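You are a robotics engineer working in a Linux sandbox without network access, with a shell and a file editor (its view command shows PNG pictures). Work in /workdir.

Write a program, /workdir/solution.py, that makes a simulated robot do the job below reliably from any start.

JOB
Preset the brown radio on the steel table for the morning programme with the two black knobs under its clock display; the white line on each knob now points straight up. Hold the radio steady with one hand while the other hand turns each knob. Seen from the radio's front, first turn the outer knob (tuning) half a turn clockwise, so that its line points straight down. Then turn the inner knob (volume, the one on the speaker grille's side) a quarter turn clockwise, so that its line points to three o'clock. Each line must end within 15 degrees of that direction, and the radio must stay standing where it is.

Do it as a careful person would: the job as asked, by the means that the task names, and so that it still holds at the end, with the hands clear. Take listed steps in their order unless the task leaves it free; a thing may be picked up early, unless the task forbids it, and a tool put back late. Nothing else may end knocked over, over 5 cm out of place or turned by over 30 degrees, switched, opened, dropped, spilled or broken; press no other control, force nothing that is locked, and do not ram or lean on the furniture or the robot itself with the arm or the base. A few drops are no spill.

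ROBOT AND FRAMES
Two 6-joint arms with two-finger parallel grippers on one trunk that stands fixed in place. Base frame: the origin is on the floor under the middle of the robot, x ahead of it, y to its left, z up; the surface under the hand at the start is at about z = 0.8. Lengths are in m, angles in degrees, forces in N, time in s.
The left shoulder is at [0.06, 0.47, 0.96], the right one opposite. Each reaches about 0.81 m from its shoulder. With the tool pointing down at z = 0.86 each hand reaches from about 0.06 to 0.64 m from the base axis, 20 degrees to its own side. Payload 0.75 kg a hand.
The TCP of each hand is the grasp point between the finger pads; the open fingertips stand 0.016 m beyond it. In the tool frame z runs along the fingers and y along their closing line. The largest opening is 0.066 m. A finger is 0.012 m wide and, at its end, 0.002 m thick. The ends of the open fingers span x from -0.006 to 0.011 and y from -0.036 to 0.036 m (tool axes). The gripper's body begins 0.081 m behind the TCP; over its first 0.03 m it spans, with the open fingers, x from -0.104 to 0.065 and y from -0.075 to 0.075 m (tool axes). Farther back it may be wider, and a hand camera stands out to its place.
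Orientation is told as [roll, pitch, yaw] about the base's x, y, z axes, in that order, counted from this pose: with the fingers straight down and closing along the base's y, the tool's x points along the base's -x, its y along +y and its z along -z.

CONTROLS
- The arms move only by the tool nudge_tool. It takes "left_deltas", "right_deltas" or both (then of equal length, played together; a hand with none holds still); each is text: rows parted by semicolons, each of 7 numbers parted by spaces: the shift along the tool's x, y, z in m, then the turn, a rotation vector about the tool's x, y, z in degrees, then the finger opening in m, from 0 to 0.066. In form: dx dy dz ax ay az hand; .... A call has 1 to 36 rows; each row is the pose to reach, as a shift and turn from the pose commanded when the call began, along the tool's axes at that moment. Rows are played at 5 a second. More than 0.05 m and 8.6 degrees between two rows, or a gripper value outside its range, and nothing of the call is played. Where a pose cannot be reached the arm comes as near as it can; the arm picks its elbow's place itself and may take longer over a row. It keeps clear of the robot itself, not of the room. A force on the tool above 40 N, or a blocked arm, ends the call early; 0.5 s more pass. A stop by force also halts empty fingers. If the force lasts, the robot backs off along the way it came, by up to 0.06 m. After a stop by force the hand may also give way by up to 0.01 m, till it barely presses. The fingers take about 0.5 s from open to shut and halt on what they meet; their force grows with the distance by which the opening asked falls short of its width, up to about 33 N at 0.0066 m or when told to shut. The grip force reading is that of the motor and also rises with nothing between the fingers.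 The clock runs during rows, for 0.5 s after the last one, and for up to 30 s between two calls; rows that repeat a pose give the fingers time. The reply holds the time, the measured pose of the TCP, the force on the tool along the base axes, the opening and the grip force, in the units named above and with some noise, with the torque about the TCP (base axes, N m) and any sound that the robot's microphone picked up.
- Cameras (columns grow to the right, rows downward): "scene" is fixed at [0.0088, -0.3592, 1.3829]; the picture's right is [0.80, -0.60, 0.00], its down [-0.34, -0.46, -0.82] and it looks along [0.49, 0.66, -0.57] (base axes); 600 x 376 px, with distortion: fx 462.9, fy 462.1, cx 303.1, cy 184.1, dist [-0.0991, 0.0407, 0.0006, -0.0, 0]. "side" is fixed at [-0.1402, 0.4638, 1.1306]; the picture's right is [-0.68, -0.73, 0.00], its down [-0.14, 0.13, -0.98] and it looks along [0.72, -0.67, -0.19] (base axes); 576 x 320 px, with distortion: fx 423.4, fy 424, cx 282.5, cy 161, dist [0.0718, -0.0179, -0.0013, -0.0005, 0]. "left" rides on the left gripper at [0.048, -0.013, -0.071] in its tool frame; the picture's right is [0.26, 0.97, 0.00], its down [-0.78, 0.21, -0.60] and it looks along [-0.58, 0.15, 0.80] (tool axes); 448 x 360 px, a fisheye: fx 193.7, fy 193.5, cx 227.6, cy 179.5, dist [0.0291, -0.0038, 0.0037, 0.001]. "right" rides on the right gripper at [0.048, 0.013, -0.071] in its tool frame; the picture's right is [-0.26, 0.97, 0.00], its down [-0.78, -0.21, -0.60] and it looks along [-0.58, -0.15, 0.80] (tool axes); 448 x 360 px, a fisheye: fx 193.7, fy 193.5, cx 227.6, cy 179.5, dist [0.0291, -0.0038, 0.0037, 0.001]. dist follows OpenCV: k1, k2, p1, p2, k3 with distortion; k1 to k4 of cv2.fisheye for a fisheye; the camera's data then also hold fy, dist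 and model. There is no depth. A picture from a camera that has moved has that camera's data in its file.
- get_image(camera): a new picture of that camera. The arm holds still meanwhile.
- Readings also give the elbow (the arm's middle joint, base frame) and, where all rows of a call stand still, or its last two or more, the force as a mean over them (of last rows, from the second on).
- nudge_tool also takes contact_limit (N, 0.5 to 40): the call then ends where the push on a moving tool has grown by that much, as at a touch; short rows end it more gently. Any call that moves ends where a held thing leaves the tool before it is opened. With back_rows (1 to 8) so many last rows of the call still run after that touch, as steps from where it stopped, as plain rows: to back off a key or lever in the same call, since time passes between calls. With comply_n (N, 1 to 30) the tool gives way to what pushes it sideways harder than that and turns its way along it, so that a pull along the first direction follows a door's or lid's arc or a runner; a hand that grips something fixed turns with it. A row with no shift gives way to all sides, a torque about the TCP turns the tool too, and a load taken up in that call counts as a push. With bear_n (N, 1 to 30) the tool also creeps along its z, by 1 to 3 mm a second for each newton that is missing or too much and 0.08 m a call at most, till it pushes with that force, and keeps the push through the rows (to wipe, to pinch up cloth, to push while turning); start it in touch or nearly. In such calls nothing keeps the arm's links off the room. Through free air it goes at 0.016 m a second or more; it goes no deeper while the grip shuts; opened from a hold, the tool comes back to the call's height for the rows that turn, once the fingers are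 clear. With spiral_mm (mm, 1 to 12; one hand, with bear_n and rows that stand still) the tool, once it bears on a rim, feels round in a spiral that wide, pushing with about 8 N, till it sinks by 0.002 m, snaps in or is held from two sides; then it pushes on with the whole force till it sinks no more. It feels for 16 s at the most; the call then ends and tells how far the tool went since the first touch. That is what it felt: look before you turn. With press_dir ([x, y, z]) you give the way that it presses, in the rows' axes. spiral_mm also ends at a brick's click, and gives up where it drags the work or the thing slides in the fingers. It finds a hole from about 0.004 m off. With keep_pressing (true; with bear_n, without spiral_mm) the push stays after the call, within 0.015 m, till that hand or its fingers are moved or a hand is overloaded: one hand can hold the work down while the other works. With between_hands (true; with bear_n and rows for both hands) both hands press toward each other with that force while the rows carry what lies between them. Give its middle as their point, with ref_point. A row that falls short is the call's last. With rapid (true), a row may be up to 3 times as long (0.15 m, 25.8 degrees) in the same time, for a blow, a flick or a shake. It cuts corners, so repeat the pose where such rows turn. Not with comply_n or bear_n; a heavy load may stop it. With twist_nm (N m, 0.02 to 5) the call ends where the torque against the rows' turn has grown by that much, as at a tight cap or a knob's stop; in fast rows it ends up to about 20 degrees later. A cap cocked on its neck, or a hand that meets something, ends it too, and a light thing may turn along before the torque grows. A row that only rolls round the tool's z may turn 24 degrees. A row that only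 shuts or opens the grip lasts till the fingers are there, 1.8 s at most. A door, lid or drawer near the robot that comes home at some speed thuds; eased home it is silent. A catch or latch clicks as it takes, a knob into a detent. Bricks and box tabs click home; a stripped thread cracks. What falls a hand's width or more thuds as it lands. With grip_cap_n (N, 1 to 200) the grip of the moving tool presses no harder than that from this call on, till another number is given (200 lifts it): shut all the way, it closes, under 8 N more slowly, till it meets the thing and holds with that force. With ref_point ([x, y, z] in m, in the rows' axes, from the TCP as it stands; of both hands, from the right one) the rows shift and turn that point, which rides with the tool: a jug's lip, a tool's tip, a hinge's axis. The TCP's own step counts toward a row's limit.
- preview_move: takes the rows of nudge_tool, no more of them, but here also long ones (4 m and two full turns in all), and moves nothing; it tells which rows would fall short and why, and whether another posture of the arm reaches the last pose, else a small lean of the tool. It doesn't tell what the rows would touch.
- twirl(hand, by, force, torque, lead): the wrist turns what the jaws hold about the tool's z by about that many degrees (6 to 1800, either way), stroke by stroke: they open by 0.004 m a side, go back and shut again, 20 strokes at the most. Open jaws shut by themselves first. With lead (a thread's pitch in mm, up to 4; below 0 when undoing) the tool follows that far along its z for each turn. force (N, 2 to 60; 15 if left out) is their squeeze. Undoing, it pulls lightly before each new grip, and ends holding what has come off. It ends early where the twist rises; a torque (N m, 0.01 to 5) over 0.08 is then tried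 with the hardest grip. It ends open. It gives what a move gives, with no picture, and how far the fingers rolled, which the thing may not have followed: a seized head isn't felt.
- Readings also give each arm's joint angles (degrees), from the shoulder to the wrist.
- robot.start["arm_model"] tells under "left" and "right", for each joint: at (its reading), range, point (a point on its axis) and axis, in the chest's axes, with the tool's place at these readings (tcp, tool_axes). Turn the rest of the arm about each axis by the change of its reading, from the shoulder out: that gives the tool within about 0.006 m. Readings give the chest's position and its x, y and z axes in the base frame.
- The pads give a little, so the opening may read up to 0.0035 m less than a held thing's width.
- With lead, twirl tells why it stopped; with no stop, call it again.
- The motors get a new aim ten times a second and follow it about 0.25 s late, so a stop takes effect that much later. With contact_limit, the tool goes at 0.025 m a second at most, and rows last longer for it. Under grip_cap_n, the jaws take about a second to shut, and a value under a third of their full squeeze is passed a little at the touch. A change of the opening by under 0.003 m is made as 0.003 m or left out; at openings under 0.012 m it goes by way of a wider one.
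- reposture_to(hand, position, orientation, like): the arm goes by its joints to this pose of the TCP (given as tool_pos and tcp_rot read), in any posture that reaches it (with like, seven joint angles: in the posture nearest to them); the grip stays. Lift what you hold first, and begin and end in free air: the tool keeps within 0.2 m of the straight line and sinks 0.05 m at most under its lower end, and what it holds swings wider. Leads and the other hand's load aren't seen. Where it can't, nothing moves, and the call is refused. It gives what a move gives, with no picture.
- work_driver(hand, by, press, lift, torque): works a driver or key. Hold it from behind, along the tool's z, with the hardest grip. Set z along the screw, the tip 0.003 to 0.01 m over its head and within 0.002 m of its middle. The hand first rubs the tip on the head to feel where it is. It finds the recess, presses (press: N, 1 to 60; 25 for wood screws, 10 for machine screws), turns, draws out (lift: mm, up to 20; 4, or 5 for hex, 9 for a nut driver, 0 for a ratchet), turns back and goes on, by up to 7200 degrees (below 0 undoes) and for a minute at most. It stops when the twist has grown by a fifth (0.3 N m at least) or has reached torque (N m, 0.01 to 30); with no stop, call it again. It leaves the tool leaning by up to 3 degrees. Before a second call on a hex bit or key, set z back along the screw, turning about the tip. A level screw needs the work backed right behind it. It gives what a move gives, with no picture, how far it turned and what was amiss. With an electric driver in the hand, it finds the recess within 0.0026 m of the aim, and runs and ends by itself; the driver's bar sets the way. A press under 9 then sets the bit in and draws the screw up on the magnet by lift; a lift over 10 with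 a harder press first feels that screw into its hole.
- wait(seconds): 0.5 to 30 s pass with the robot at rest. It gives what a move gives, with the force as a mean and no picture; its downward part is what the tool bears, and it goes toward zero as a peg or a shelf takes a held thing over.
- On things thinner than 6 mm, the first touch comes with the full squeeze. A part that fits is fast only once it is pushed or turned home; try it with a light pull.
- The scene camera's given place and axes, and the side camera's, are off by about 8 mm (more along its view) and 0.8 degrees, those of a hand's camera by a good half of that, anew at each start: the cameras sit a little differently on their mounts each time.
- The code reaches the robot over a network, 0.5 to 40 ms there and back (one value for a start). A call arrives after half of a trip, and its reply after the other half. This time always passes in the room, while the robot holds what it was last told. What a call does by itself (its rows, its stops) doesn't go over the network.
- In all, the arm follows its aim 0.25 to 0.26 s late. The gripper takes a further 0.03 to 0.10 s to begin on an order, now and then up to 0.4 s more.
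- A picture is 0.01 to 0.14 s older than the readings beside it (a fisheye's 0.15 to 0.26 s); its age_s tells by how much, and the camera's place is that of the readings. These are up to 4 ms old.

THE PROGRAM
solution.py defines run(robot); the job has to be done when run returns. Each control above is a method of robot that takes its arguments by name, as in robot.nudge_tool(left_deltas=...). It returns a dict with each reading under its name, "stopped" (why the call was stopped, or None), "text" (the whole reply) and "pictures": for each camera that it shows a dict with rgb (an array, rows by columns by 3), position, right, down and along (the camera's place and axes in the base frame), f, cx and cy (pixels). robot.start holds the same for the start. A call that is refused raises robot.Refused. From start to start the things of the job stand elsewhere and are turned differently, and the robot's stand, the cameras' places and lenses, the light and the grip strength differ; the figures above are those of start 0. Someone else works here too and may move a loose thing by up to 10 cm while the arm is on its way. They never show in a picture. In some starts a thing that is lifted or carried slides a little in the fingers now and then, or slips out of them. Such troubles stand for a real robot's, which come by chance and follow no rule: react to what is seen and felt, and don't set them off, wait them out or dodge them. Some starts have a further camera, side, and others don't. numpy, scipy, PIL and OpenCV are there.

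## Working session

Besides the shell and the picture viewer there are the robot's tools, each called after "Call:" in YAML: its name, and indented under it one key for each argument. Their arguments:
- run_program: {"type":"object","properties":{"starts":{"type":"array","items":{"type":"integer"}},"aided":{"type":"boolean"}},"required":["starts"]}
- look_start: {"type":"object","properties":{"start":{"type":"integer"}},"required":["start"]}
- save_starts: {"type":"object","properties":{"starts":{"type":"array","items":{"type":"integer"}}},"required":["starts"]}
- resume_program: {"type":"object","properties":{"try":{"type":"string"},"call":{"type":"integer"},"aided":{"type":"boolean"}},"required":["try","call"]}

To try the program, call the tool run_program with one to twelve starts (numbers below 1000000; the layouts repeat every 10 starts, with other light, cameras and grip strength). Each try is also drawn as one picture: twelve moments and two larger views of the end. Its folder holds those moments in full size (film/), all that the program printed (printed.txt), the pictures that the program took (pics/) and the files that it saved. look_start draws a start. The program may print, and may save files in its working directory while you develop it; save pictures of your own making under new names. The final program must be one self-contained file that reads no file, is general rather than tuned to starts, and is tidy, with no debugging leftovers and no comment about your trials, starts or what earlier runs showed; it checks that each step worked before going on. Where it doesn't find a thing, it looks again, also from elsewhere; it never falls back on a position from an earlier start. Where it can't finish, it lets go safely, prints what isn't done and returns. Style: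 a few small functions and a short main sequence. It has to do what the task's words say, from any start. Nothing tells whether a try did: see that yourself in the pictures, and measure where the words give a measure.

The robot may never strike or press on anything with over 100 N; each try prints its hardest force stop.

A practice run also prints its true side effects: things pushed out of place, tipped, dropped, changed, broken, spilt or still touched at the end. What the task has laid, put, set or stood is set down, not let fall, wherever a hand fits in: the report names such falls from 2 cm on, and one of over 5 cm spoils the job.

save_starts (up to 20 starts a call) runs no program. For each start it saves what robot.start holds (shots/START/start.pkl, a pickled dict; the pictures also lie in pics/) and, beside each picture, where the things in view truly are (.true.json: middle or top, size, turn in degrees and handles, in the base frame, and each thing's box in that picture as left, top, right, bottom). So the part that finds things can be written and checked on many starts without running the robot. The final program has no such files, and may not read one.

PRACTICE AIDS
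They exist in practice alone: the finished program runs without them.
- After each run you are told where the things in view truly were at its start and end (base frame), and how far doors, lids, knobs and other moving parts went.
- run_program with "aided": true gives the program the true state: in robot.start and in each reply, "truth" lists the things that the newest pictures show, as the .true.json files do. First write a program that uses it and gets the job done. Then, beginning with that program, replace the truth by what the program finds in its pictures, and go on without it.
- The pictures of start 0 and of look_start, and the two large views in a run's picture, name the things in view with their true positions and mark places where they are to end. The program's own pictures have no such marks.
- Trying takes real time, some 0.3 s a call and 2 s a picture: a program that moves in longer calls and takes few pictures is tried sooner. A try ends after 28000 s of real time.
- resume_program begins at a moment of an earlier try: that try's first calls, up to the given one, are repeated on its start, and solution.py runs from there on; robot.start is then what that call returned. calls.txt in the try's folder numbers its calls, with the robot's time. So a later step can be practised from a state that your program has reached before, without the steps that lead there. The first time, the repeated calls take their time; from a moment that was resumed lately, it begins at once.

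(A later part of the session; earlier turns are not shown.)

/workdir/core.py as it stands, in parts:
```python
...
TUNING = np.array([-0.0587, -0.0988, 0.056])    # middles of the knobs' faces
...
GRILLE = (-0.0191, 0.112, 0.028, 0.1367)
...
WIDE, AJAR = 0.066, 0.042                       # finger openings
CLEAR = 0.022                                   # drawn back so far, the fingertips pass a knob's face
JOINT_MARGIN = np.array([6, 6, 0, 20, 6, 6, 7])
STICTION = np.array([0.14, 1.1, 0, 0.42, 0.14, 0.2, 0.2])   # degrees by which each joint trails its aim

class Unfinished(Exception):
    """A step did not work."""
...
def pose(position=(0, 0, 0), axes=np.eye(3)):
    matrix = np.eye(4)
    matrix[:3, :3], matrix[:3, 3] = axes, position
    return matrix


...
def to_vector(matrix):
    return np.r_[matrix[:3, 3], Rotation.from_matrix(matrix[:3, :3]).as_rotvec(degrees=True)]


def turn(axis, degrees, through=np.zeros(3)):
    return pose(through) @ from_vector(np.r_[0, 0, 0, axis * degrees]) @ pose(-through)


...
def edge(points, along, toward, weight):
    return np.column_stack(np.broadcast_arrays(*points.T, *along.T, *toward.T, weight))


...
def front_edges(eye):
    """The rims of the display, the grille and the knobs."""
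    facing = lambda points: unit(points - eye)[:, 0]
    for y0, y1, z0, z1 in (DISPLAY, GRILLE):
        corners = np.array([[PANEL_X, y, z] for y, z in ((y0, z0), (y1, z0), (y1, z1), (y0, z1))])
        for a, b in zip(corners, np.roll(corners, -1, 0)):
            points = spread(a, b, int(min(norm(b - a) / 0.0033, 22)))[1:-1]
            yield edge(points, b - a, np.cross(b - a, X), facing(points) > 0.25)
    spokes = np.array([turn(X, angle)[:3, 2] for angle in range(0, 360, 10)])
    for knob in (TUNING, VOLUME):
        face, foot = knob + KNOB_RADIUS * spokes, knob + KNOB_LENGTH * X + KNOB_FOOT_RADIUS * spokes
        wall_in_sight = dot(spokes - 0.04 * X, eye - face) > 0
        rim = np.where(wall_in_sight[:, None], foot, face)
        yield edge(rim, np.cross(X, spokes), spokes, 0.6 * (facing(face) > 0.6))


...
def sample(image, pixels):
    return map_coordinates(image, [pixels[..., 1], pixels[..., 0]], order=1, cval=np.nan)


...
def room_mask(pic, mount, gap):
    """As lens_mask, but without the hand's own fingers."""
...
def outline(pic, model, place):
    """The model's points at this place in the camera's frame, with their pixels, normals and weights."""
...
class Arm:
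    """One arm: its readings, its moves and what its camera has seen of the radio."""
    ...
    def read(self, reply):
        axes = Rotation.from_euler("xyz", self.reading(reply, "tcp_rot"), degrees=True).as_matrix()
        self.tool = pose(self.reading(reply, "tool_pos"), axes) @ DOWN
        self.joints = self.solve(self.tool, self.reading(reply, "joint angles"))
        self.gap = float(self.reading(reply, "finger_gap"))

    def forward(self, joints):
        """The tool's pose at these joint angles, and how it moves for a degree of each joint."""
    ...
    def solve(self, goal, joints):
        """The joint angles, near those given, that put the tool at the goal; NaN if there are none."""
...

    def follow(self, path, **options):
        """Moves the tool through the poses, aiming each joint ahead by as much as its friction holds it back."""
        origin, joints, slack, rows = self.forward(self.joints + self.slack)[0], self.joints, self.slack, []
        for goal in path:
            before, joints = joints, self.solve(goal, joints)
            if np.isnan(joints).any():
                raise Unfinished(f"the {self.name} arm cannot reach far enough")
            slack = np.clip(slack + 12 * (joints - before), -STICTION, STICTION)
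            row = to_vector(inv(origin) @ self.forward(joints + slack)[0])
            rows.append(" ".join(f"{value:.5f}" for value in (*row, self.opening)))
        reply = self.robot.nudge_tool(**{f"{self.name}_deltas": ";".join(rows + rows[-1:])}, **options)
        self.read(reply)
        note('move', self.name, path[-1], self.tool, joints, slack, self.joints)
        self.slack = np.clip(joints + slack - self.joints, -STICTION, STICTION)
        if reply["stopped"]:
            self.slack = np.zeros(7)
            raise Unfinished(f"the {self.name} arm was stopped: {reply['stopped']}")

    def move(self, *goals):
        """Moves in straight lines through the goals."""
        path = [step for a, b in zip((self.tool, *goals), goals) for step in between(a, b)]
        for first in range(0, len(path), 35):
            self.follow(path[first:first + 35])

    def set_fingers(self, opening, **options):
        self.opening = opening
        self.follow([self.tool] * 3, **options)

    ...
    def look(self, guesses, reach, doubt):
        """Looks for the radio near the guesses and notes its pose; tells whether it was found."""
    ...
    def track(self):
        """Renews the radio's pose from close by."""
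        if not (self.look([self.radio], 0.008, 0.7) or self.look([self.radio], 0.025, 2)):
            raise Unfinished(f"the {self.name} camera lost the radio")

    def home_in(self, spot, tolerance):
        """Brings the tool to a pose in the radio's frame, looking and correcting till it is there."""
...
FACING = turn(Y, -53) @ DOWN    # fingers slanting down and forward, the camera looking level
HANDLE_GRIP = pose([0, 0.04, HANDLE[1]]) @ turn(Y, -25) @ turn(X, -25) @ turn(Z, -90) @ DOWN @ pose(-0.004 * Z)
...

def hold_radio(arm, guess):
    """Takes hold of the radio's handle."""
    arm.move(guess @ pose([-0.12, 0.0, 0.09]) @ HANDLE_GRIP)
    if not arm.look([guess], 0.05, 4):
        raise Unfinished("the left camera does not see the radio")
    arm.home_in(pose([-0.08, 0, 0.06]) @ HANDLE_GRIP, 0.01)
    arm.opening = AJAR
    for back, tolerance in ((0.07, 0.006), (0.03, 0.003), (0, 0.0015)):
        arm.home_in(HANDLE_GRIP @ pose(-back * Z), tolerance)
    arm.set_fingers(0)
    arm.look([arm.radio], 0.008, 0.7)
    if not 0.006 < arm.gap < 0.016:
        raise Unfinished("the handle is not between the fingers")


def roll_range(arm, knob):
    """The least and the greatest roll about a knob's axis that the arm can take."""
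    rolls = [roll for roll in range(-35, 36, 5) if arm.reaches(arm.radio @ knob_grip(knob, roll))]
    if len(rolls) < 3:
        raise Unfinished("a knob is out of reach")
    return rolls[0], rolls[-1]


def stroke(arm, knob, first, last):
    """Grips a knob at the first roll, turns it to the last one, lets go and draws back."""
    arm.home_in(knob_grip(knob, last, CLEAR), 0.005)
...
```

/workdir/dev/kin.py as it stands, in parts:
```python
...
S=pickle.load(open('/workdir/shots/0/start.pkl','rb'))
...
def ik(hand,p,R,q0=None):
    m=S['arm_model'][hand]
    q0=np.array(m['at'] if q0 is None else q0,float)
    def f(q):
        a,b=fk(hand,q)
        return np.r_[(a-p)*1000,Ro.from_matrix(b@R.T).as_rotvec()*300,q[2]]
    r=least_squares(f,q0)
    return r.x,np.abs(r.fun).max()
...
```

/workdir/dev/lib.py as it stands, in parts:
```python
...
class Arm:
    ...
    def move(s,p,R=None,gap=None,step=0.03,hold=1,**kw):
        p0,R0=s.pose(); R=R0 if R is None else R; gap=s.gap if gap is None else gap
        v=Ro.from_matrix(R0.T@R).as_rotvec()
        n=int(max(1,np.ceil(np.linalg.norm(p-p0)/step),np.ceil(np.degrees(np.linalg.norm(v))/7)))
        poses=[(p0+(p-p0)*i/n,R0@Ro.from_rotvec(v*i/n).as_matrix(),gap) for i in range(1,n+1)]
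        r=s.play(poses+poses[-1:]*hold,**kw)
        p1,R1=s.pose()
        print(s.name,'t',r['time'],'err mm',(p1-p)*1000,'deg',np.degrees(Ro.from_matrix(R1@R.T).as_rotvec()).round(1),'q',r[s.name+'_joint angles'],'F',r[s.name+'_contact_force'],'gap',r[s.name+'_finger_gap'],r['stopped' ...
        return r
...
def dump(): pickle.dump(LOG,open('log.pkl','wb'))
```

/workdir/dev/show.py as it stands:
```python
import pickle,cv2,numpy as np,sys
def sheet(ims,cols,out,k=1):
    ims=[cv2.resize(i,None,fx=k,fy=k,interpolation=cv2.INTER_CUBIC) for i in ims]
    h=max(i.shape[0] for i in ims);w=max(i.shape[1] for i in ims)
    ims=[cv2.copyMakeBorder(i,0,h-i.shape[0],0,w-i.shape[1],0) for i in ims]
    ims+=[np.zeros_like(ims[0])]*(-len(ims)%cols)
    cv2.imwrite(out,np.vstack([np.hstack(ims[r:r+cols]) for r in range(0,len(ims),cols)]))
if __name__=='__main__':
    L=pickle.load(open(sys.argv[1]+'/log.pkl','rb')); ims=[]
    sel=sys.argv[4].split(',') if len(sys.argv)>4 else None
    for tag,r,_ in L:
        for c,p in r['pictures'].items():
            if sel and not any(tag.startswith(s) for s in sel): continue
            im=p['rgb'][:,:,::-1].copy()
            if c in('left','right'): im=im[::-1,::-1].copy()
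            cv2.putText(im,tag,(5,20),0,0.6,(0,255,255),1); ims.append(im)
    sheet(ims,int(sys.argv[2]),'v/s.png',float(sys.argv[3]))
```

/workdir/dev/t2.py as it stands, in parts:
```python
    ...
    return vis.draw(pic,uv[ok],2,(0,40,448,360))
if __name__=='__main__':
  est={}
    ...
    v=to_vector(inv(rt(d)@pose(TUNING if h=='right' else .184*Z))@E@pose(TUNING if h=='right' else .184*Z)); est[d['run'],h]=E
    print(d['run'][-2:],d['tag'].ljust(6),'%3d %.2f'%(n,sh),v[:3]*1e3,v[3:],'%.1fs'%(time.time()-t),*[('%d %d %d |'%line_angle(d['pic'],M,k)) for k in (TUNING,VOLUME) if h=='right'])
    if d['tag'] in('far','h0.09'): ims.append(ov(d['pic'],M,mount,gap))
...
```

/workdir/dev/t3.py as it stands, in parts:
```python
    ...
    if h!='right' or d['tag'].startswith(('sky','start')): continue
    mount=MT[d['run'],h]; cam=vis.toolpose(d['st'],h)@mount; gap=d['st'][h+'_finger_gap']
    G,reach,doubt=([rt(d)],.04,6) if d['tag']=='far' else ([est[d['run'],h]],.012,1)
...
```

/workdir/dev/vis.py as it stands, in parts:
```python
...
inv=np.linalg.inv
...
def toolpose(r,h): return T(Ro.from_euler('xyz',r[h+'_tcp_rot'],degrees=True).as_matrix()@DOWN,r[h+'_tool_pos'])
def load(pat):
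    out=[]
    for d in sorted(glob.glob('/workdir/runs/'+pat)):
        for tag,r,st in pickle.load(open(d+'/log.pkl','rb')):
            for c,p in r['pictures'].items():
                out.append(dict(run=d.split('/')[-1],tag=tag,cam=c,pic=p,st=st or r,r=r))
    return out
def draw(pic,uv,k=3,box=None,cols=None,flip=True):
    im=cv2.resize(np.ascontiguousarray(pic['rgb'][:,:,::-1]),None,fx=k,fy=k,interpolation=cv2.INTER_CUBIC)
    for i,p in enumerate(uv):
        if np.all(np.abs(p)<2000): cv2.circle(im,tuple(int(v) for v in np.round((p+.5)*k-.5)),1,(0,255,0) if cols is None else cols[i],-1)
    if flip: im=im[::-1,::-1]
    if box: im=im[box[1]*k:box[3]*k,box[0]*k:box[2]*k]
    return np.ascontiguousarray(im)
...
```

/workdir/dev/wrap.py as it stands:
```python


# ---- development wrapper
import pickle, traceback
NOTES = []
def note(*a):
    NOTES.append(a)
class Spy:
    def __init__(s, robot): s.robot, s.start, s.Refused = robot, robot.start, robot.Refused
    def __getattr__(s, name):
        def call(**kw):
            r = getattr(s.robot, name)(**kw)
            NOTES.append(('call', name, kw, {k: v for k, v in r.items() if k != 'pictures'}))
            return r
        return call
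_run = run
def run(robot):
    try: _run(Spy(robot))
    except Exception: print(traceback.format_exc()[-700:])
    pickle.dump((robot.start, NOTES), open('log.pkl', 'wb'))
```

```bash
cd /workdir; sed -i 's/JOINT_MARGIN = np.array(\[6, 6, 0, 20, 6, 6, 7\])/JOINT_MARGIN = np.array([6, 6, -1, 20, 6, 6, 7])/' core.py; cat core.py dev/wrap.py > solution.py; python3 -c "
import pickle,numpy as np,solution as S,time
class R: start=pickle.load(open('shots/0/start.pkl','rb'))
a=S.Arm(R,'right')
a.joints=np.array([79.6,26.7,0,93.5,-60.3,64.7,109.9])
for c in ([.455,.066,.8],[.569,.085,.8],[.494,.13,.8],[.53,-.023,.8],[.6,.18,.8]):
  a.radio=S.pose(c); t=time.time()
  try: print(c,S.roll_range(a,S.TUNING),S.roll_range(a,S.VOLUME),time.time()-t)
  except Exception as e: print(c,e)
"
```

```text
[0.455, 0.066, 0.8] (-35, 30) (-35, 35) 0.062424421310424805
[0.569, 0.085, 0.8] (-25, 35) (-5, 35) 0.1271650791168213
[0.494, 0.13, 0.8] (-20, 35) (0, 35) 0.1466197967529297
[0.53, -0.023, 0.8] (-35, 25) (-35, 30) 0.07067322731018066
[0.6, 0.18, 0.8] a knob is out of reach
```

Call:
run_program:
  starts: [20,27]
  aided: true

```text
start 20: the program ran to its end; ended at 27 s after 19 calls; force stops 0; side effects: none; picture: runs/005_start20/film.png
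truly, at the start (base frame, m): kitchen radio middle [0.455, 0.066, 0.896], turned -92.0 degrees; kitchen radio tuning knob middle [0.401, -0.031, 0.856], turned to 0.0 degrees (shut 0.0, open 270.0); kitchen radio volume knob middle [0.402, 0.015, 0.856], turned to 0.0 degrees (shut 0.0, open 270.0); fresh persimmon slice middle [0.335, -0.15, 0.806], turned 90.0 degrees; fresh persimmon slice middle [0.335, -0.075, 0.806], turned 90.0 degrees; dehydrator door middle [0.524, -0.132, 0.9], turned to 0.0 degrees (shut 0.0, open 100.0); fresh persimmon slice middle [0.335, -0.225, 0.806], turned 90.0 degrees; fresh persimmon slice middle [0.335, 0.0, 0.806], turned 90.0 degrees; dried jujube middle [0.375, 0.25, 0.809], turned -140.0 degrees; dehydrator dial middle [0.505, -0.27, 1.038], turned to -0.0 degrees (shut 0.0, open 100.0); dried jujube middle [0.379, 0.297, 0.808], turned -155.0 degrees; tea brewer start key middle [0.525, 0.252, 0.827], slid to -0.0 (shut 0.0, open 0.003); dried jujube middle [0.375, 0.35, 0.809], turned -180.0 degrees; kitchen tongs middle [0.3, 0.415, 0.815], turned 94.0 degrees; brewing jug lid middle [0.645, 0.28, 1.005], turned 90.0 degrees; earthen brewing jug middle [0.645, 0.256, 0.924], turned -90.0 degrees
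truly, at the end (base frame, m): kitchen radio middle [0.455, 0.066, 0.896], turned -92.0 degrees; kitchen radio tuning knob middle [0.401, -0.031, 0.856], turned to 0.0 degrees (shut 0.0, open 270.0); kitchen radio volume knob middle [0.402, 0.015, 0.856], turned to 0.0 degrees (shut 0.0, open 270.0); fresh persimmon slice middle [0.335, 0.0, 0.806], turned 90.0 degrees; fresh persimmon slice middle [0.335, -0.075, 0.806], turned 90.0 degrees; fresh persimmon slice middle [0.335, -0.15, 0.806], turned 90.0 degrees; dried jujube middle [0.375, 0.25, 0.809], turned -140.0 degrees; dehydrator door middle [0.524, -0.132, 0.9], turned to 0.0 degrees (shut 0.0, open 100.0); brewing jug lid middle [0.645, 0.28, 1.005], turned 90.0 degrees; earthen brewing jug middle [0.645, 0.256, 0.924], turned -90.0 degrees; dried jujube middle [0.379, 0.297, 0.808], turned -155.0 degrees; fresh persimmon slice middle [0.335, -0.225, 0.806], turned 90.0 degrees; herbal tea brewer middle [0.638, 0.28, 0.831], turned -90.0 degrees; dried jujube middle [0.375, 0.35, 0.809], turned -180.0 degrees; dehydrator dial middle [0.505, -0.27, 1.038], turned to -0.0 degrees (shut 0.0, open 100.0); kitchen tongs middle [0.3, 0.415, 0.815], turned 94.0 degrees
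truly, parts that move: kitchen radio tuning knob turns from 0 (shut) to 270 (open) degrees: 0 at the start, 0 to 0 on the way, 0 at the end; kitchen radio volume knob turns from 0 (shut) to 270 (open) degrees: 0 at the start, 0 to 0 on the way, 0 at the end; dehydrator door turns from 0 (shut) to 100 (open) degrees: 0 at the start, 0 to 0 on the way, 0 at the end; dehydrator dial turns from 0 (shut) to 100 (open) degrees: -0 at the start, -0 to -0 on the way, -0 at the end; tea brewer start key slides from 0 (shut) to 3 (open) mm: -0 at the start, -0 to -0 on the way, -0 at the end
Traceback (most recent call last):
  File "solution.py", line 533, in run
    try: _run(Spy(robot))
         ~~~~^^^^^^^^^^^^
  File "solution.py", line 507, in run
    hold_radio(left, right.radio)
    ~~~~~~~~~~^^^^^^^^^^^^^^^^^^^
  File "solution.py", line 444, in hold_radio
    arm.home_in(HANDLE_GRIP @ pose(-back * Z), tolerance)
    ~~~~~~~~~~~^^^^^^^^^^^^^^^^^^^^^^^^^^^^^^^^^^^^^^^^^^
  File "solution.py", line 394, in home_in
    self.track()
    ~~~~~~~~~~^^
  File "solution.py", line 388, in track
    raise Unfinished(f"the {self.name} camera lost the radio")
<run_path>.Unfinished: the left camera lost the radio

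start 27: the program ran to its end; ended at 27 s after 18 calls; force stops 0; side effects: none; picture: runs/005_start27/film.png
truly, at the start (base frame, m): kitchen radio middle [0.54, 0.11, 0.896], turned -86.0 degrees; kitchen radio tuning knob middle [0.496, 0.008, 0.856], turned to 0.0 degrees (shut 0.0, open 270.0); kitchen radio volume knob middle [0.492, 0.055, 0.856], turned to 0.0 degrees (shut 0.0, open 270.0); fresh persimmon slice middle [0.435, -0.1, 0.806], turned 90.0 degrees; fresh persimmon slice middle [0.435, -0.175, 0.806], turned 90.0 degrees; fresh persimmon slice middle [0.435, -0.025, 0.806], turned 90.0 degrees; fresh persimmon slice middle [0.435, 0.05, 0.806], turned 90.0 degrees; dehydrator dial middle [0.605, -0.22, 1.038], turned to -0.0 degrees (shut 0.0, open 100.0); dehydrator door middle [0.624, -0.082, 0.9], turned to 0.0 degrees (shut 0.0, open 100.0); dried jujube middle [0.475, 0.3, 0.809], turned -140.0 degrees; dried jujube middle [0.479, 0.347, 0.808], turned -155.0 degrees; dried jujube middle [0.475, 0.4, 0.809], turned -180.0 degrees; kitchen tongs middle [0.4, 0.465, 0.815], turned 94.0 degrees; radish end middle [0.465, -0.4, 0.81], turned 90.0 degrees; tea brewer start key middle [0.625, 0.302, 0.827], slid to -0.0 (shut 0.0, open 0.003); brewing jug lid middle [0.745, 0.33, 1.005], turned 90.0 degrees
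truly, at the end (base frame, m): kitchen radio middle [0.54, 0.11, 0.896], turned -86.0 degrees; kitchen radio tuning knob middle [0.496, 0.008, 0.856], turned to 0.0 degrees (shut 0.0, open 270.0); kitchen radio volume knob middle [0.492, 0.055, 0.856], turned to 0.0 degrees (shut 0.0, open 270.0); fresh persimmon slice middle [0.435, 0.05, 0.806], turned 90.0 degrees; dried jujube middle [0.475, 0.3, 0.809], turned -140.0 degrees; tea brewer start key middle [0.625, 0.302, 0.827], slid to -0.0 (shut 0.0, open 0.003); fresh persimmon slice middle [0.435, -0.025, 0.806], turned 90.0 degrees; fresh persimmon slice middle [0.435, -0.1, 0.806], turned 90.0 degrees; dehydrator door middle [0.624, -0.082, 0.9], turned to 0.0 degrees (shut 0.0, open 100.0); dried jujube middle [0.479, 0.347, 0.808], turned -155.0 degrees; brewing jug lid middle [0.745, 0.33, 1.005], turned 90.0 degrees; earthen brewing jug middle [0.745, 0.306, 0.924], turned -90.0 degrees; fresh persimmon slice middle [0.435, -0.175, 0.806], turned 90.0 degrees; dried jujube middle [0.475, 0.4, 0.809], turned -180.0 degrees; herbal tea brewer middle [0.738, 0.33, 0.831], turned -90.0 degrees; kitchen tongs middle [0.4, 0.465, 0.815], turned 94.0 degrees
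truly, parts that move: kitchen radio tuning knob turns from 0 (shut) to 270 (open) degrees: 0 at the start, 0 to 0 on the way, 0 at the end; kitchen radio volume knob turns from 0 (shut) to 270 (open) degrees: 0 at the start, 0 to 0 on the way, 0 at the end; dehydrator dial turns from 0 (shut) to 100 (open) degrees: -0 at the start, -0 to -0 on the way, -0 at the end; dehydrator door turns from 0 (shut) to 100 (open) degrees: 0 at the start, 0 to 0 on the way, 0 at the end; tea brewer start key slides from 0 (shut) to 3 (open) mm: -0 at the start, -0 to -0 on the way, -0 at the end
Traceback (most recent call last):
  File "solution.py", line 533, in run
    try: _run(Spy(robot))
         ~~~~^^^^^^^^^^^^
  File "solution.py", line 507, in run
    hold_radio(left, right.radio)
    ~~~~~~~~~~^^^^^^^^^^^^^^^^^^^
  File "solution.py", line 444, in hold_radio
    arm.home_in(HANDLE_GRIP @ pose(-back * Z), tolerance)
    ~~~~~~~~~~~^^^^^^^^^^^^^^^^^^^^^^^^^^^^^^^^^^^^^^^^^^
  File "solution.py", line 394, in home_in
    self.track()
    ~~~~~~~~~~^^
  File "solution.py", line 388, in track
    raise Unfinished(f"the {self.name} camera lost the radio")
<run_path>.Unfinished: the left camera lost the radio
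```

```bash
cd /workdir; cat > dev/rep.py <<'E'
"report of a dev run: python3 dev/rep.py runs/X [-v] [-p first last cols scale]"
import sys,glob; sys.path.insert(0,'dev'); sys.path.insert(0,'.')
import vis,pickle,numpy as np,cv2
from core import *
np.set_printoptions(precision=1,suppress=True,linewidth=200,floatmode='fixed')
def tr(r,name):
    return next((t for t in r.get('truth',[]) if t['name']==name),None)
def rt(r):
    t=tr(r,'kitchen radio'); return t and pose(t['centre'][:2]+[.8])@turn(Z,t['yaw']+90)
def ov(pic,M,mount,gap,k=2,box=(0,20,448,360)):
    _,uv,n,w=outline(pic,radio_edges,M); ok=np.isfinite(sample(room_mask(pic,mount,gap),uv))
    return vis.draw(pic,uv[ok],k,box)
def looks(run):
    st,N=pickle.load(open(run+'/log.pkl','rb')); out=[]; T0=None
    for n in N:
        if n[0]=='call':
            r=n[3]; t=rt(r); T0=T0 if t is None else t
        if n[0]=='fit': f=n
        if n[0]=='look': out.append(dict(zip('name pic mount gap camera guess reach doubt M tool'.split(),n[1:]),fit=f[1:],true=T0,run=run))
    return out
if __name__=='__main__':
  run=sys.argv[1]; st,N=pickle.load(open(run+'/log.pkl','rb')); i=0; T0=None; ims=[]
  for n in N:
    if n[0]=='call':
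        r=n[3]; t=rt(r); T0=T0 if t is None else t
        if n[1]=='nudge_tool': last=r
    if n[0]=='move' and '-v' in sys.argv:
        h=n[1]; print('   move',h[0],'t=%.0f'%last['time'],(n[3]-n[2])[:3,3]*1e3,'dq',np.delete(n[6]-n[4],2),'F',np.array(last[h+'_contact_force']),'gap',last[h+'_finger_gap'],last[h+'_grip_force'],last['stopped'] or '',last.get('sound',''))
    if n[0]=='mount': print('mount',n[1],to_vector(inv(n[3])@n[4])[:3]*1e3)
    if n[0]=='fit': f=n
    if n[0]=='look':
        _,h,pic,mount,gap,cam,guess,reach,doubt,M,tool=n; E=cam@f[1]; P=pose(TUNING if h=='right' else .184*Z+.04*Y)
        v=to_vector(inv(T0@P)@E@P) if T0 is not None else np.zeros(6); k=[tr(r,'kitchen radio %s knob'%s) for s in('tuning','volume')]
        print('%2d'%i,h[0],'%3d %.2f'%f[2:],'ok' if M is not None else 'NO','est-true',v[:3]*1e3,v[3:],'tcp',(inv(E)@tool)[:3,3]*1e3,'| true',*( [] if T0 is None else [T0[:2,3]*1e3,round(to_vector(T0)[5])]),*[x and x['now'] for x in k]); 
        if '-p' in sys.argv:
            a,b,cols,sc=map(float,sys.argv[sys.argv.index('-p')+1:][:4])
            if a<=i<=b: im=ov(pic,f[1],mount,gap); cv2.putText(im,str(i),(5,30),0,1,(0,255,255),2); ims.append(im)
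        i+=1
    if n[0] in('angle','range','closed'): print('  ',*[np.round(x,4) if isinstance(x,float) else x*1e3 if isinstance(x,np.ndarray) else x for x in n])
  if ims: vis.sheet(ims,int(cols),'v/a.png',sc)
E
python3 dev/rep.py runs/005_start27 -v;  python3 dev/rep.py runs/005_start20 -v -p 1 6 3 0.75
```

```text
   move l t=5 [-1.0 -0.7 -3.2] dq [ 0.3  0.3  0.2  0.2  0.2 -0.4] F [ 2.5 -0.2  7.8] gap 0.066 0.0  
mount left [-0.1  0.1 -0.0]
   move r t=9 [-1.6 -2.0  3.2] dq [ 0.2 -0.8  0.1  0.3  0.1 -0.3] F [ 5.9 12.7  0.9] gap 0.066 0.1  
mount right [0.1 0.1 0.1]
   move r t=13 [-0.1  1.1 -3.3] dq [ 0.2  0.5  0.3 -0.8 -0.1  0.4] F [ -1.4 -15.5  -1.3] gap 0.066 0.1  
 0 r 216 0.82 ok est-true [-2.5  5.5 -3.5] [ 1.1 -0.7 -0.5] tcp [-284.5 -123.7  203.5] | true [540.0 110.0] 4 0.0 0.0
   move l t=21 [ 0.5 -1.4 -5.0] dq [-0.0  0.6 -0.0  0.4  0.0 -0.1] F [-12.2   8.9  -7.4] gap 0.066 0.1  
 1 l  84 0.51 ok est-true [  9.0  -3.5 -15.4] [ 1.6 -0.1 -2.2] tcp [-134.1   43.2  286.3] | true [540.0 110.0] 4 0.0 0.0
   move l t=22 [ 0.5 -1.4 -4.7] dq [-0.0  0.5  0.1  0.5 -0.3 -0.3] F [-13.7   9.6  -6.2] gap 0.066 0.0  
 2 l  68 0.59 ok est-true [  8.0  -9.4 -14.0] [ 1.6  0.8 -1.8] tcp [-81.2  46.6 239.8] | true [540.0 110.0] 4 0.0 0.0
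   move l t=24 [ 1.0 -2.2 -4.6] dq [ 0.1  0.8 -0.5  0.1  0.3 -0.2] F [-17.2   8.5  -5.8] gap 0.042 0.0  
 3 l  24 0.47 NO est-true [ 1.8 -8.8 -6.7] [ 2.2 -2.0 -1.6] tcp [-18.6  68.9 233.7] | true [540.0 110.0] 4 0.0 0.0
 4 l  41 0.78 ok est-true [ 0.2 -6.9 -3.8] [ 3.0 -3.1 -1.4] tcp [-16.1  67.6 230.7] | true [540.0 110.0] 4 0.0 0.0
   move l t=25 [ 2.0  0.3 -2.0] dq [-0.3  0.5 -0.4  0.5  0.1 -0.6] F [16.9 -9.6  4.8] gap 0.042 0.0  
 5 l  42 0.79 ok est-true [ 0.2 -5.4 -5.0] [ 3.1 -3.4 -1.2] tcp [-25.9  70.2 244.1] | true [540.0 110.0] 4 0.0 0.0
   move l t=26 [ 0.1 -0.1 -3.5] dq [-0.0  0.4 -0.0  0.0  0.1  0.1] F [-13.4   9.7  -3.1] gap 0.042 0.0  
 6 l  20 0.40 NO est-true [ 2.5 -6.7 -5.7] [ 2.8 -2.1 -1.4] tcp [-15.9  55.3 209.0] | true [540.0 110.0] 4 0.0 0.0
 7 l  27 0.34 NO est-true [-15.9  -6.7  -6.8] [ 2.6 -4.7 -1.2] tcp [  3.7  55.6 209.3] | true [540.0 110.0] 4 0.0 0.0
   move l t=5 [-1.7  0.9  1.7] dq [ 0.3 -0.4  0.2 -0.1  0.3  0.0] F [  5.7 -14.1   1.6] gap 0.066 0.0  
mount left [-0.0  0.0  0.0]
   move r t=9 [-1.7 -2.1  1.1] dq [ 0.3 -0.5  0.4 -0.2  0.4  0.6] F [ 6.4 12.5  0.9] gap 0.066 0.1  
mount right [ 0.1  0.2 -0.0]
   move r t=13 [-0.4 -1.2 -4.2] dq [ 0.2  0.4  0.5 -0.7  0.2  0.2] F [ -0.5 -18.1  -3.4] gap 0.066 0.1  
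 0 r 177 0.72 ok est-true [ 9.3  0.6 10.6] [-0.1 -3.0 -0.7] tcp [-194.0 -106.4  192.5] | true [455.0  66.0] -2 0.0 0.0
   move l t=20 [-0.3  0.7 -3.3] dq [-0.1  0.2  0.2  0.3  0.3 -0.4] F [-9.8 11.0 -8.4] gap 0.066 0.2  
 1 l  89 0.52 ok est-true [ 10.3 -13.0  -3.5] [-0.7 -3.4 -2.3] tcp [-127.2   50.7  292.3] | true [455.0  66.0] -2 0.0 0.0
   move l t=22 [ 1.1  1.6 -1.3] dq [-0.3  0.1  0.1  0.4  0.1 -0.6] F [-9.9  8.9 -2.5] gap 0.066 0.1  
 2 l  50 0.63 ok est-true [  4.6 -16.3  -3.8] [-0.1 -3.3 -2.0] tcp [-75.2  48.0 245.7] | true [455.0  66.0] -2 0.0 0.0
   move l t=24 [ 1.0  1.4 -2.1] dq [-0.4  0.2 -0.0  0.6  0.2 -0.7] F [-13.4  10.6  -6.2] gap 0.0421 0.0  
 3 l  30 0.57 ok est-true [  1.1 -15.0   0.0] [ 0.6 -5.5 -1.8] tcp [-22.2  72.2 239.1] | true [455.0  66.0] -2 0.0 0.0
   move l t=25 [ 2.7  1.3 -1.5] dq [-0.3  0.3 -0.1 -0.0 -0.1  0.0] F [ 14.9 -12.4   3.5] gap 0.0421 0.1  
 4 l  29 0.57 ok est-true [  1.9 -13.1   0.2] [ 1.0 -6.3 -1.7] tcp [-25.7  71.4 243.1] | true [455.0  66.0] -2 0.0 0.0
   move l t=26 [-1.3 -0.3 -1.0] dq [ 0.2 -0.0  0.2 -0.2 -0.0  0.5] F [-10.9  12.3  -2.4] gap 0.0421 0.0  
 5 l  25 0.51 ok est-true [  1.2 -13.1  -0.6] [ 0.9 -6.1 -1.5] tcp [-13.7  54.0 211.7] | true [455.0  66.0] -2 0.0 0.0
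   move l t=27 [ 0.0 -0.5 -0.1] dq [ 0.2  0.1 -0.1 -0.6  0.0  0.5] F [-13.1  11.4  -1.3] gap 0.0421 0.0  
 6 l  17 0.33 NO est-true [ -6.5 -12.9   0.7] [ 0.9 -6.2 -1.0] tcp [  6.1  41.1 185.1] | true [455.0  66.0] -2 0.0 0.0
 7 l  21 0.41 NO est-true [ -9.4 -25.8 -10.4] [-1.2 -6.4 -2.5] tcp [  9.6  54.1 196.1] | true [455.0  66.0] -2 0.0 0.0
```

View /workdir/v/a.png

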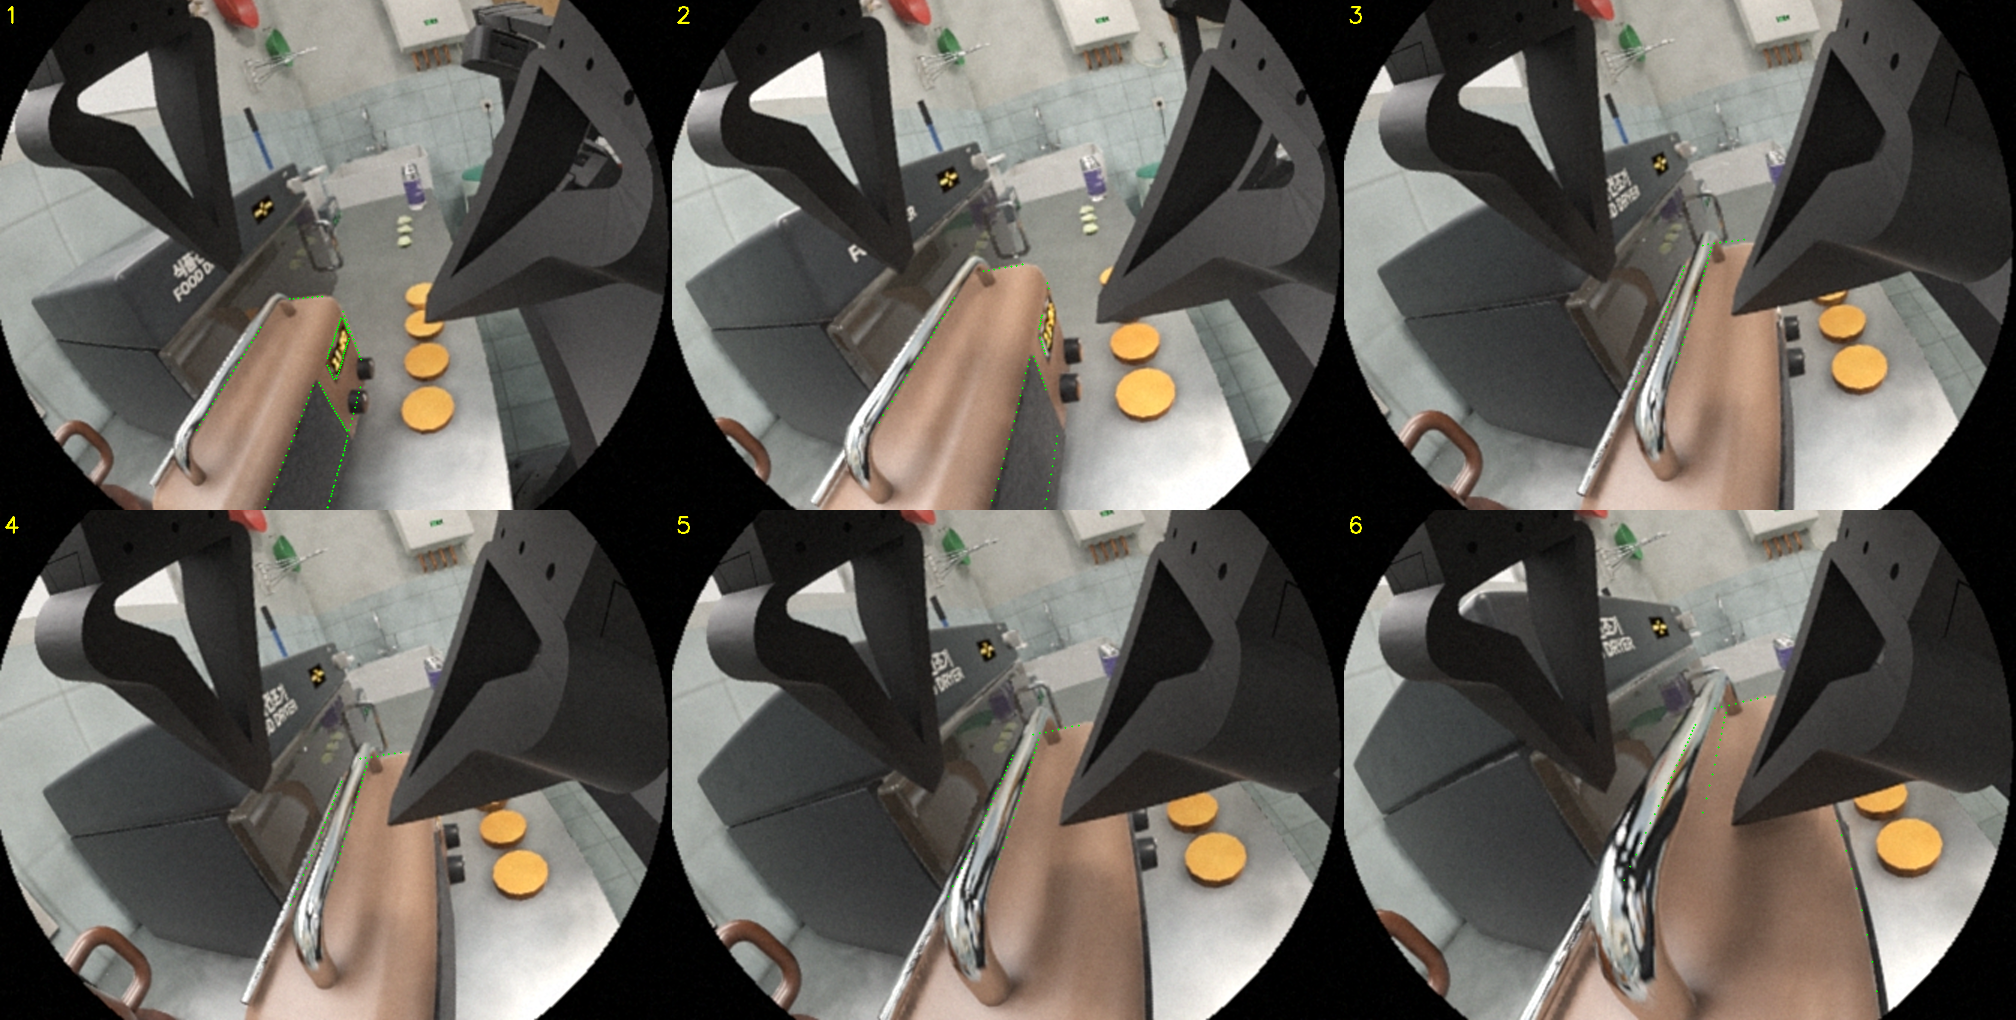

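```bash
cd /workdir; cat > dev/dyn2.py <<'E'
import sys; sys.path.insert(0,'dev')
from vis import *
import kin,os
np.set_printoptions(precision=2,suppress=True,linewidth=220)
if not os.path.exists('/tmp/seq.pkl'):
  SEQ=[]
  for run in ['004_start3','004_start13']:
    am,st,LOG=pickle.load(open(f'runs/{run}/dyn.pkl','rb')); kin.S['arm_model']=am
    for hh in('left','right'):
      s=[]
      for h,tag,G,r in LOG:
        if h!=hh: continue
        q=np.array(r[h+'_joint angles']); P=toolpose(r,h)
        s.append((kin.ik(h,G[:3,3],G[:3,:3],q)[0],kin.ik(h,P[:3,3],P[:3,:3],q)[0]))
      SEQ.append(np.array(s))
  pickle.dump(SEQ,open('/tmp/seq.pkl','wb'))
SEQ=pickle.load(open('/tmp/seq.pkl','rb'))
for j in (0,1,3,4,5,6):
  out=[]
  for d in (0,.1,.2,.3,.45,.6,1,1.1,1.2):
   for g in (0,.3,1,3):
    E=[]
    for s in SEQ:
        c,m=s[:,0,j],s[:,1,j]; sl=0
        for i in range(1,len(c)):
            a=sl+c[i]-c[i-1]; pred=a-np.clip(a,-d,d); mv=m[i]-m[i-1]
            if i>2 and abs(mv)<12: E.append(mv-pred)
            sl=np.clip(a-mv+g*mv,-d,d)
    out.append((np.sqrt(np.mean(np.square(E))).round(3),d,g))
  print(j,[tuple(map(float,o)) for o in sorted(out)[:6]],out[0][0])
E
python3 dev/dyn2.py
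```

```text
0 [(0.073, 0.1, 0.3), (0.074, 0.1, 1.0), (0.074, 0.1, 3.0), (0.074, 0.2, 0.3), (0.076, 0.2, 3.0), (0.079, 0.2, 1.0)] 0.123
1 [(0.106, 1.2, 0.3), (0.108, 1.1, 0.3), (0.109, 1.1, 1.0), (0.112, 1.2, 1.0), (0.127, 1.1, 3.0), (0.136, 1.2, 3.0)] 0.621
3 [(0.152, 0.45, 0.3), (0.155, 0.45, 1.0), (0.16, 0.45, 3.0), (0.16, 0.6, 1.0), (0.161, 0.6, 0.3), (0.167, 0.6, 3.0)] 0.358
4 [(0.122, 0.2, 1.0), (0.126, 0.2, 0.3), (0.13, 0.2, 3.0), (0.137, 0.1, 1.0), (0.137, 0.3, 3.0), (0.138, 0.3, 1.0)] 0.173
5 [(0.137, 0.2, 0.3), (0.137, 0.2, 1.0), (0.14, 0.2, 3.0), (0.145, 0.3, 3.0), (0.146, 0.3, 1.0), (0.154, 0.3, 0.3)] 0.197
6 [(0.158, 0.3, 1.0), (0.16, 0.3, 0.3), (0.162, 0.3, 3.0), (0.163, 0.2, 1.0), (0.164, 0.2, 0.3), (0.169, 0.2, 3.0)] 0.239
```

```bash
cd /workdir; python3 - <<'E'
s=open('core.py').read()
s=s.replace("np.array([0.14, 1.1, 0, 0.42, 0.14, 0.2, 0.2]) ","np.array([0.13, 1.1, 0, 0.45, 0.17, 0.2, 0.25])")
a=s.index("    def follow("); b=s.index("    def move(")
s=s[:a]+'''    def follow(self, path, **options):
        """Moves the tool through the poses, aiming each joint ahead by as much as its friction holds it back."""
        origin, postures, slack, rows = self.forward(self.joints + self.slack)[0], [self.joints], self.slack, []
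        for goal in path:
            postures.append(self.solve(goal, postures[-1]))
            if np.isnan(postures[-1]).any():
                raise Unfinished(f"the {self.name} arm cannot reach far enough")
            slack = np.clip(slack + 12 * (postures[-1] - postures[-2]), -STICTION, STICTION)
            aim = postures[-1] + slack
            row = to_vector(inv(origin) @ self.forward(aim)[0])
            rows.append(" ".join(f"{value:.5f}" for value in (*row, self.opening)))
        reply = self.robot.nudge_tool(**{f"{self.name}_deltas": ";".join(rows + rows[-1:])}, **options)
        self.read(reply)
        note('move', self.name, path[-1], self.tool, postures[-1], slack, self.joints)
        last_motion = self.joints - postures[-3:][0]
        self.slack = np.clip(aim - self.joints + 0.6 * last_motion, -STICTION, STICTION)
        if reply["stopped"]:
            self.slack = np.zeros(7)
            raise Unfinished(f"the {self.name} arm was stopped: {reply['stopped']}")

'''+s[b:]
a=s.index("def hold_radio("); b=s.index("def roll_range(")
s=s[:a]+'''def hold_radio(arm, guess):
    """Takes hold of the radio's handle."""
    arm.move(guess @ pose([-0.14, 0.05, 0.05]) @ HANDLE_GRIP)
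    if not arm.look([guess], 0.05, 4):
        raise Unfinished("the left camera does not see the radio")
    arm.home_in(pose([-0.13, 0.04, 0.02]) @ HANDLE_GRIP, 0.01)
    arm.home_in(pose([-0.08, 0.03, 0.035]) @ HANDLE_GRIP, 0.01)
    arm.opening = AJAR
    arm.home_in(pose([-0.05, 0.02, 0.04]) @ HANDLE_GRIP, 0.005)
    arm.home_in(pose([-0.03, 0.015, 0.035]) @ HANDLE_GRIP, 0.005)
    radio = arm.radio
    arm.move(radio @ HANDLE_GRIP @ pose(-0.03 * Z))
    arm.look([radio], 0.008, 0.7)
    for _ in range(3):
        arm.move(radio @ HANDLE_GRIP)
        if norm((radio @ HANDLE_GRIP - arm.tool)[:3, 3]) < 0.001:
            break
    arm.look([radio], 0.008, 0.7)
    arm.set_fingers(0)
    arm.look([radio], 0.008, 0.7)
    if not 0.006 < arm.gap < 0.016:
        raise Unfinished("the handle is not between the fingers")


'''+s[b:]
s=s.replace('''            yield edge(points, b - a, np.cross(b - a, X), facing(points) > 0.25)''','''            yield edge(points, b - a, np.cross(b - a, X), facing(points) > (0.03 if a[2] == b[2] == GRILLE[3] else 0.25))''')
s=s.replace('''    hold_radio(left, right.radio)
''','''    right.move(pose([0.25, -0.10, 0.98]) @ FACING)
    right.look([right.radio], 0.025, 2)
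    hold_radio(left, right.radio)
    right.track()
''')
open('core.py','w').write(s)
E
cat core.py dev/wrap.py > solution.py
```

```text
(no output)
```

Call:
run_program:
  starts: [20,27]
  aided: true

```text
start 20: the program ran to its end; ended at 142 s after 139 calls; force stops 0; side effects: none; picture: runs/006_start20/film.png
truly, at the start (base frame, m): kitchen radio middle [0.455, 0.066, 0.896], turned -92.0 degrees; kitchen radio tuning knob middle [0.401, -0.031, 0.856], turned to 0.0 degrees (shut 0.0, open 270.0); kitchen radio volume knob middle [0.402, 0.015, 0.856], turned to 0.0 degrees (shut 0.0, open 270.0); fresh persimmon slice middle [0.335, -0.15, 0.806], turned 90.0 degrees; fresh persimmon slice middle [0.335, -0.075, 0.806], turned 90.0 degrees; dehydrator door middle [0.524, -0.132, 0.9], turned to 0.0 degrees (shut 0.0, open 100.0); fresh persimmon slice middle [0.335, -0.225, 0.806], turned 90.0 degrees; fresh persimmon slice middle [0.335, 0.0, 0.806], turned 90.0 degrees; dried jujube middle [0.375, 0.25, 0.809], turned -140.0 degrees; dehydrator dial middle [0.505, -0.27, 1.038], turned to -0.0 degrees (shut 0.0, open 100.0); dried jujube middle [0.379, 0.297, 0.808], turned -155.0 degrees; tea brewer start key middle [0.525, 0.252, 0.827], slid to -0.0 (shut 0.0, open 0.003); dried jujube middle [0.375, 0.35, 0.809], turned -180.0 degrees; kitchen tongs middle [0.3, 0.415, 0.815], turned 94.0 degrees; brewing jug lid middle [0.645, 0.28, 1.005], turned 90.0 degrees; earthen brewing jug middle [0.645, 0.256, 0.924], turned -90.0 degrees
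truly, at the end (base frame, m): kitchen radio middle [0.454, 0.065, 0.896], turned -92.0 degrees; kitchen radio tuning knob middle [0.4, -0.032, 0.856], turned to 180.0 degrees (shut 0.0, open 270.0); kitchen radio volume knob middle [0.402, 0.015, 0.856], turned to 90.0 degrees (shut 0.0, open 270.0); fresh persimmon slice middle [0.335, 0.0, 0.806], turned 90.0 degrees; fresh persimmon slice middle [0.335, -0.075, 0.806], turned 90.0 degrees; fresh persimmon slice middle [0.335, -0.15, 0.806], turned 90.0 degrees; fresh persimmon slice middle [0.335, -0.225, 0.806], turned 90.0 degrees; dehydrator door middle [0.524, -0.132, 0.9], turned to 0.0 degrees (shut 0.0, open 100.0); dried jujube middle [0.375, 0.25, 0.809], turned -140.0 degrees; brewing jug lid middle [0.645, 0.28, 1.005], turned 90.0 degrees; dried jujube middle [0.379, 0.297, 0.808], turned -155.0 degrees; earthen brewing jug middle [0.645, 0.256, 0.924], turned -90.0 degrees; dried jujube middle [0.375, 0.35, 0.809], turned -180.0 degrees; herbal tea brewer middle [0.638, 0.28, 0.831], turned -90.0 degrees; dehydrator dial middle [0.505, -0.27, 1.038], turned to -0.0 degrees (shut 0.0, open 100.0); kitchen tongs middle [0.3, 0.415, 0.815], turned 94.0 degrees
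truly, parts that move: kitchen radio tuning knob turns from 0 (shut) to 270 (open) degrees: 0 at the start, 0 to 184.6 on the way, 180 at the end; kitchen radio volume knob turns from 0 (shut) to 270 (open) degrees: 0 at the start, 0 to 90 on the way, 90 at the end; dehydrator door turns from 0 (shut) to 100 (open) degrees: 0 at the start, 0 to 0 on the way, 0 at the end; dehydrator dial turns from 0 (shut) to 100 (open) degrees: -0 at the start, -0 to -0 on the way, -0 at the end; tea brewer start key slides from 0 (shut) to 3 (open) mm: -0 at the start, -0 to -0 on the way, -0 at the end
179.80714862886896 90.26526245983345

start 27: the program ran to its end; ended at 52 s after 51 calls; force stops 0; side effects: radio is still touched; radio volume is still touched; picture: runs/006_start27/film.png
truly, at the start (base frame, m): kitchen radio middle [0.54, 0.11, 0.896], turned -86.0 degrees; kitchen radio tuning knob middle [0.496, 0.008, 0.856], turned to 0.0 degrees (shut 0.0, open 270.0); kitchen radio volume knob middle [0.492, 0.055, 0.856], turned to 0.0 degrees (shut 0.0, open 270.0); fresh persimmon slice middle [0.435, -0.1, 0.806], turned 90.0 degrees; fresh persimmon slice middle [0.435, -0.175, 0.806], turned 90.0 degrees; fresh persimmon slice middle [0.435, -0.025, 0.806], turned 90.0 degrees; fresh persimmon slice middle [0.435, 0.05, 0.806], turned 90.0 degrees; dehydrator dial middle [0.605, -0.22, 1.038], turned to -0.0 degrees (shut 0.0, open 100.0); dehydrator door middle [0.624, -0.082, 0.9], turned to 0.0 degrees (shut 0.0, open 100.0); dried jujube middle [0.475, 0.3, 0.809], turned -140.0 degrees; dried jujube middle [0.479, 0.347, 0.808], turned -155.0 degrees; dried jujube middle [0.475, 0.4, 0.809], turned -180.0 degrees; kitchen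 tongs middle [0.4, 0.465, 0.815], turned 94.0 degrees; radish end middle [0.465, -0.4, 0.81], turned 90.0 degrees; tea brewer start key middle [0.625, 0.302, 0.827], slid to -0.0 (shut 0.0, open 0.003); brewing jug lid middle [0.745, 0.33, 1.005], turned 90.0 degrees
truly, at the end (base frame, m): kitchen radio middle [0.539, 0.11, 0.896], turned -86.0 degrees; kitchen radio tuning knob middle [0.495, 0.008, 0.856], turned to 0.0 degrees (shut 0.0, open 270.0); kitchen radio volume knob middle [0.492, 0.055, 0.856], turned to -0.0 degrees (shut 0.0, open 270.0); fresh persimmon slice middle [0.435, -0.025, 0.806], turned 90.0 degrees; fresh persimmon slice middle [0.435, 0.05, 0.806], turned 90.0 degrees; fresh persimmon slice middle [0.435, -0.1, 0.806], turned 90.0 degrees; dehydrator door middle [0.624, -0.082, 0.9], turned to 0.0 degrees (shut 0.0, open 100.0); fresh persimmon slice middle [0.435, -0.175, 0.806], turned 90.0 degrees; tea brewer start key middle [0.625, 0.302, 0.827], slid to -0.0 (shut 0.0, open 0.003); dried jujube middle [0.479, 0.347, 0.808], turned -155.0 degrees; earthen brewing jug middle [0.745, 0.306, 0.924], turned -90.0 degrees; brewing jug lid middle [0.745, 0.33, 1.005], turned 90.0 degrees; herbal tea brewer middle [0.738, 0.33, 0.831], turned -90.0 degrees; dehydrator dial middle [0.605, -0.22, 1.038], turned to -0.0 degrees (shut 0.0, open 100.0); dried jujube middle [0.475, 0.4, 0.809], turned -180.0 degrees; kitchen tongs middle [0.4, 0.465, 0.815], turned 94.0 degrees
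truly, parts that move: kitchen radio tuning knob turns from 0 (shut) to 270 (open) degrees: 0 at the start, 0 to 0 on the way, 0 at the end; kitchen radio volume knob turns from 0 (shut) to 270 (open) degrees: 0 at the start, 0 to 0.7 on the way, -0 at the end; dehydrator dial turns from 0 (shut) to 100 (open) degrees: -0 at the start, -0 to -0 on the way, -0 at the end; dehydrator door turns from 0 (shut) to 100 (open) degrees: 0 at the start, 0 to 0 on the way, 0 at the end; tea brewer start key slides from 0 (shut) to 3 (open) mm: -0 at the start, -0 to -0 on the way, -0 at the end
st recent call last):
  File "solution.py", line 547, in run
    try: _run(Spy(robot))
         ~~~~^^^^^^^^^^^^
  File "solution.py", line 524, in run
    turn_knob(right, TUNING, 180)
    ~~~~~~~~~^^^^^^^^^^^^^^^^^^^^
  File "solution.py", line 509, in turn_knob
    stroke(arm, knob, middle - step / 2, middle + step / 2)
    ~~~~~~^^^^^^^^^^^^^^^^^^^^^^^^^^^^^^^^^^^^^^^^^^^^^^^^^
  File "solution.py", line 476, in stroke
    arm.home_in(knob_grip(knob, first), 0.0015)
    ~~~~~~~~~~~^^^^^^^^^^^^^^^^^^^^^^^^^^^^^^^^
  File "solution.py", line 399, in home_in
    raise Unfinished(f"the {self.name} hand did not get to its place")
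<run_path>.Unfinished: the right hand did not get to its place
```

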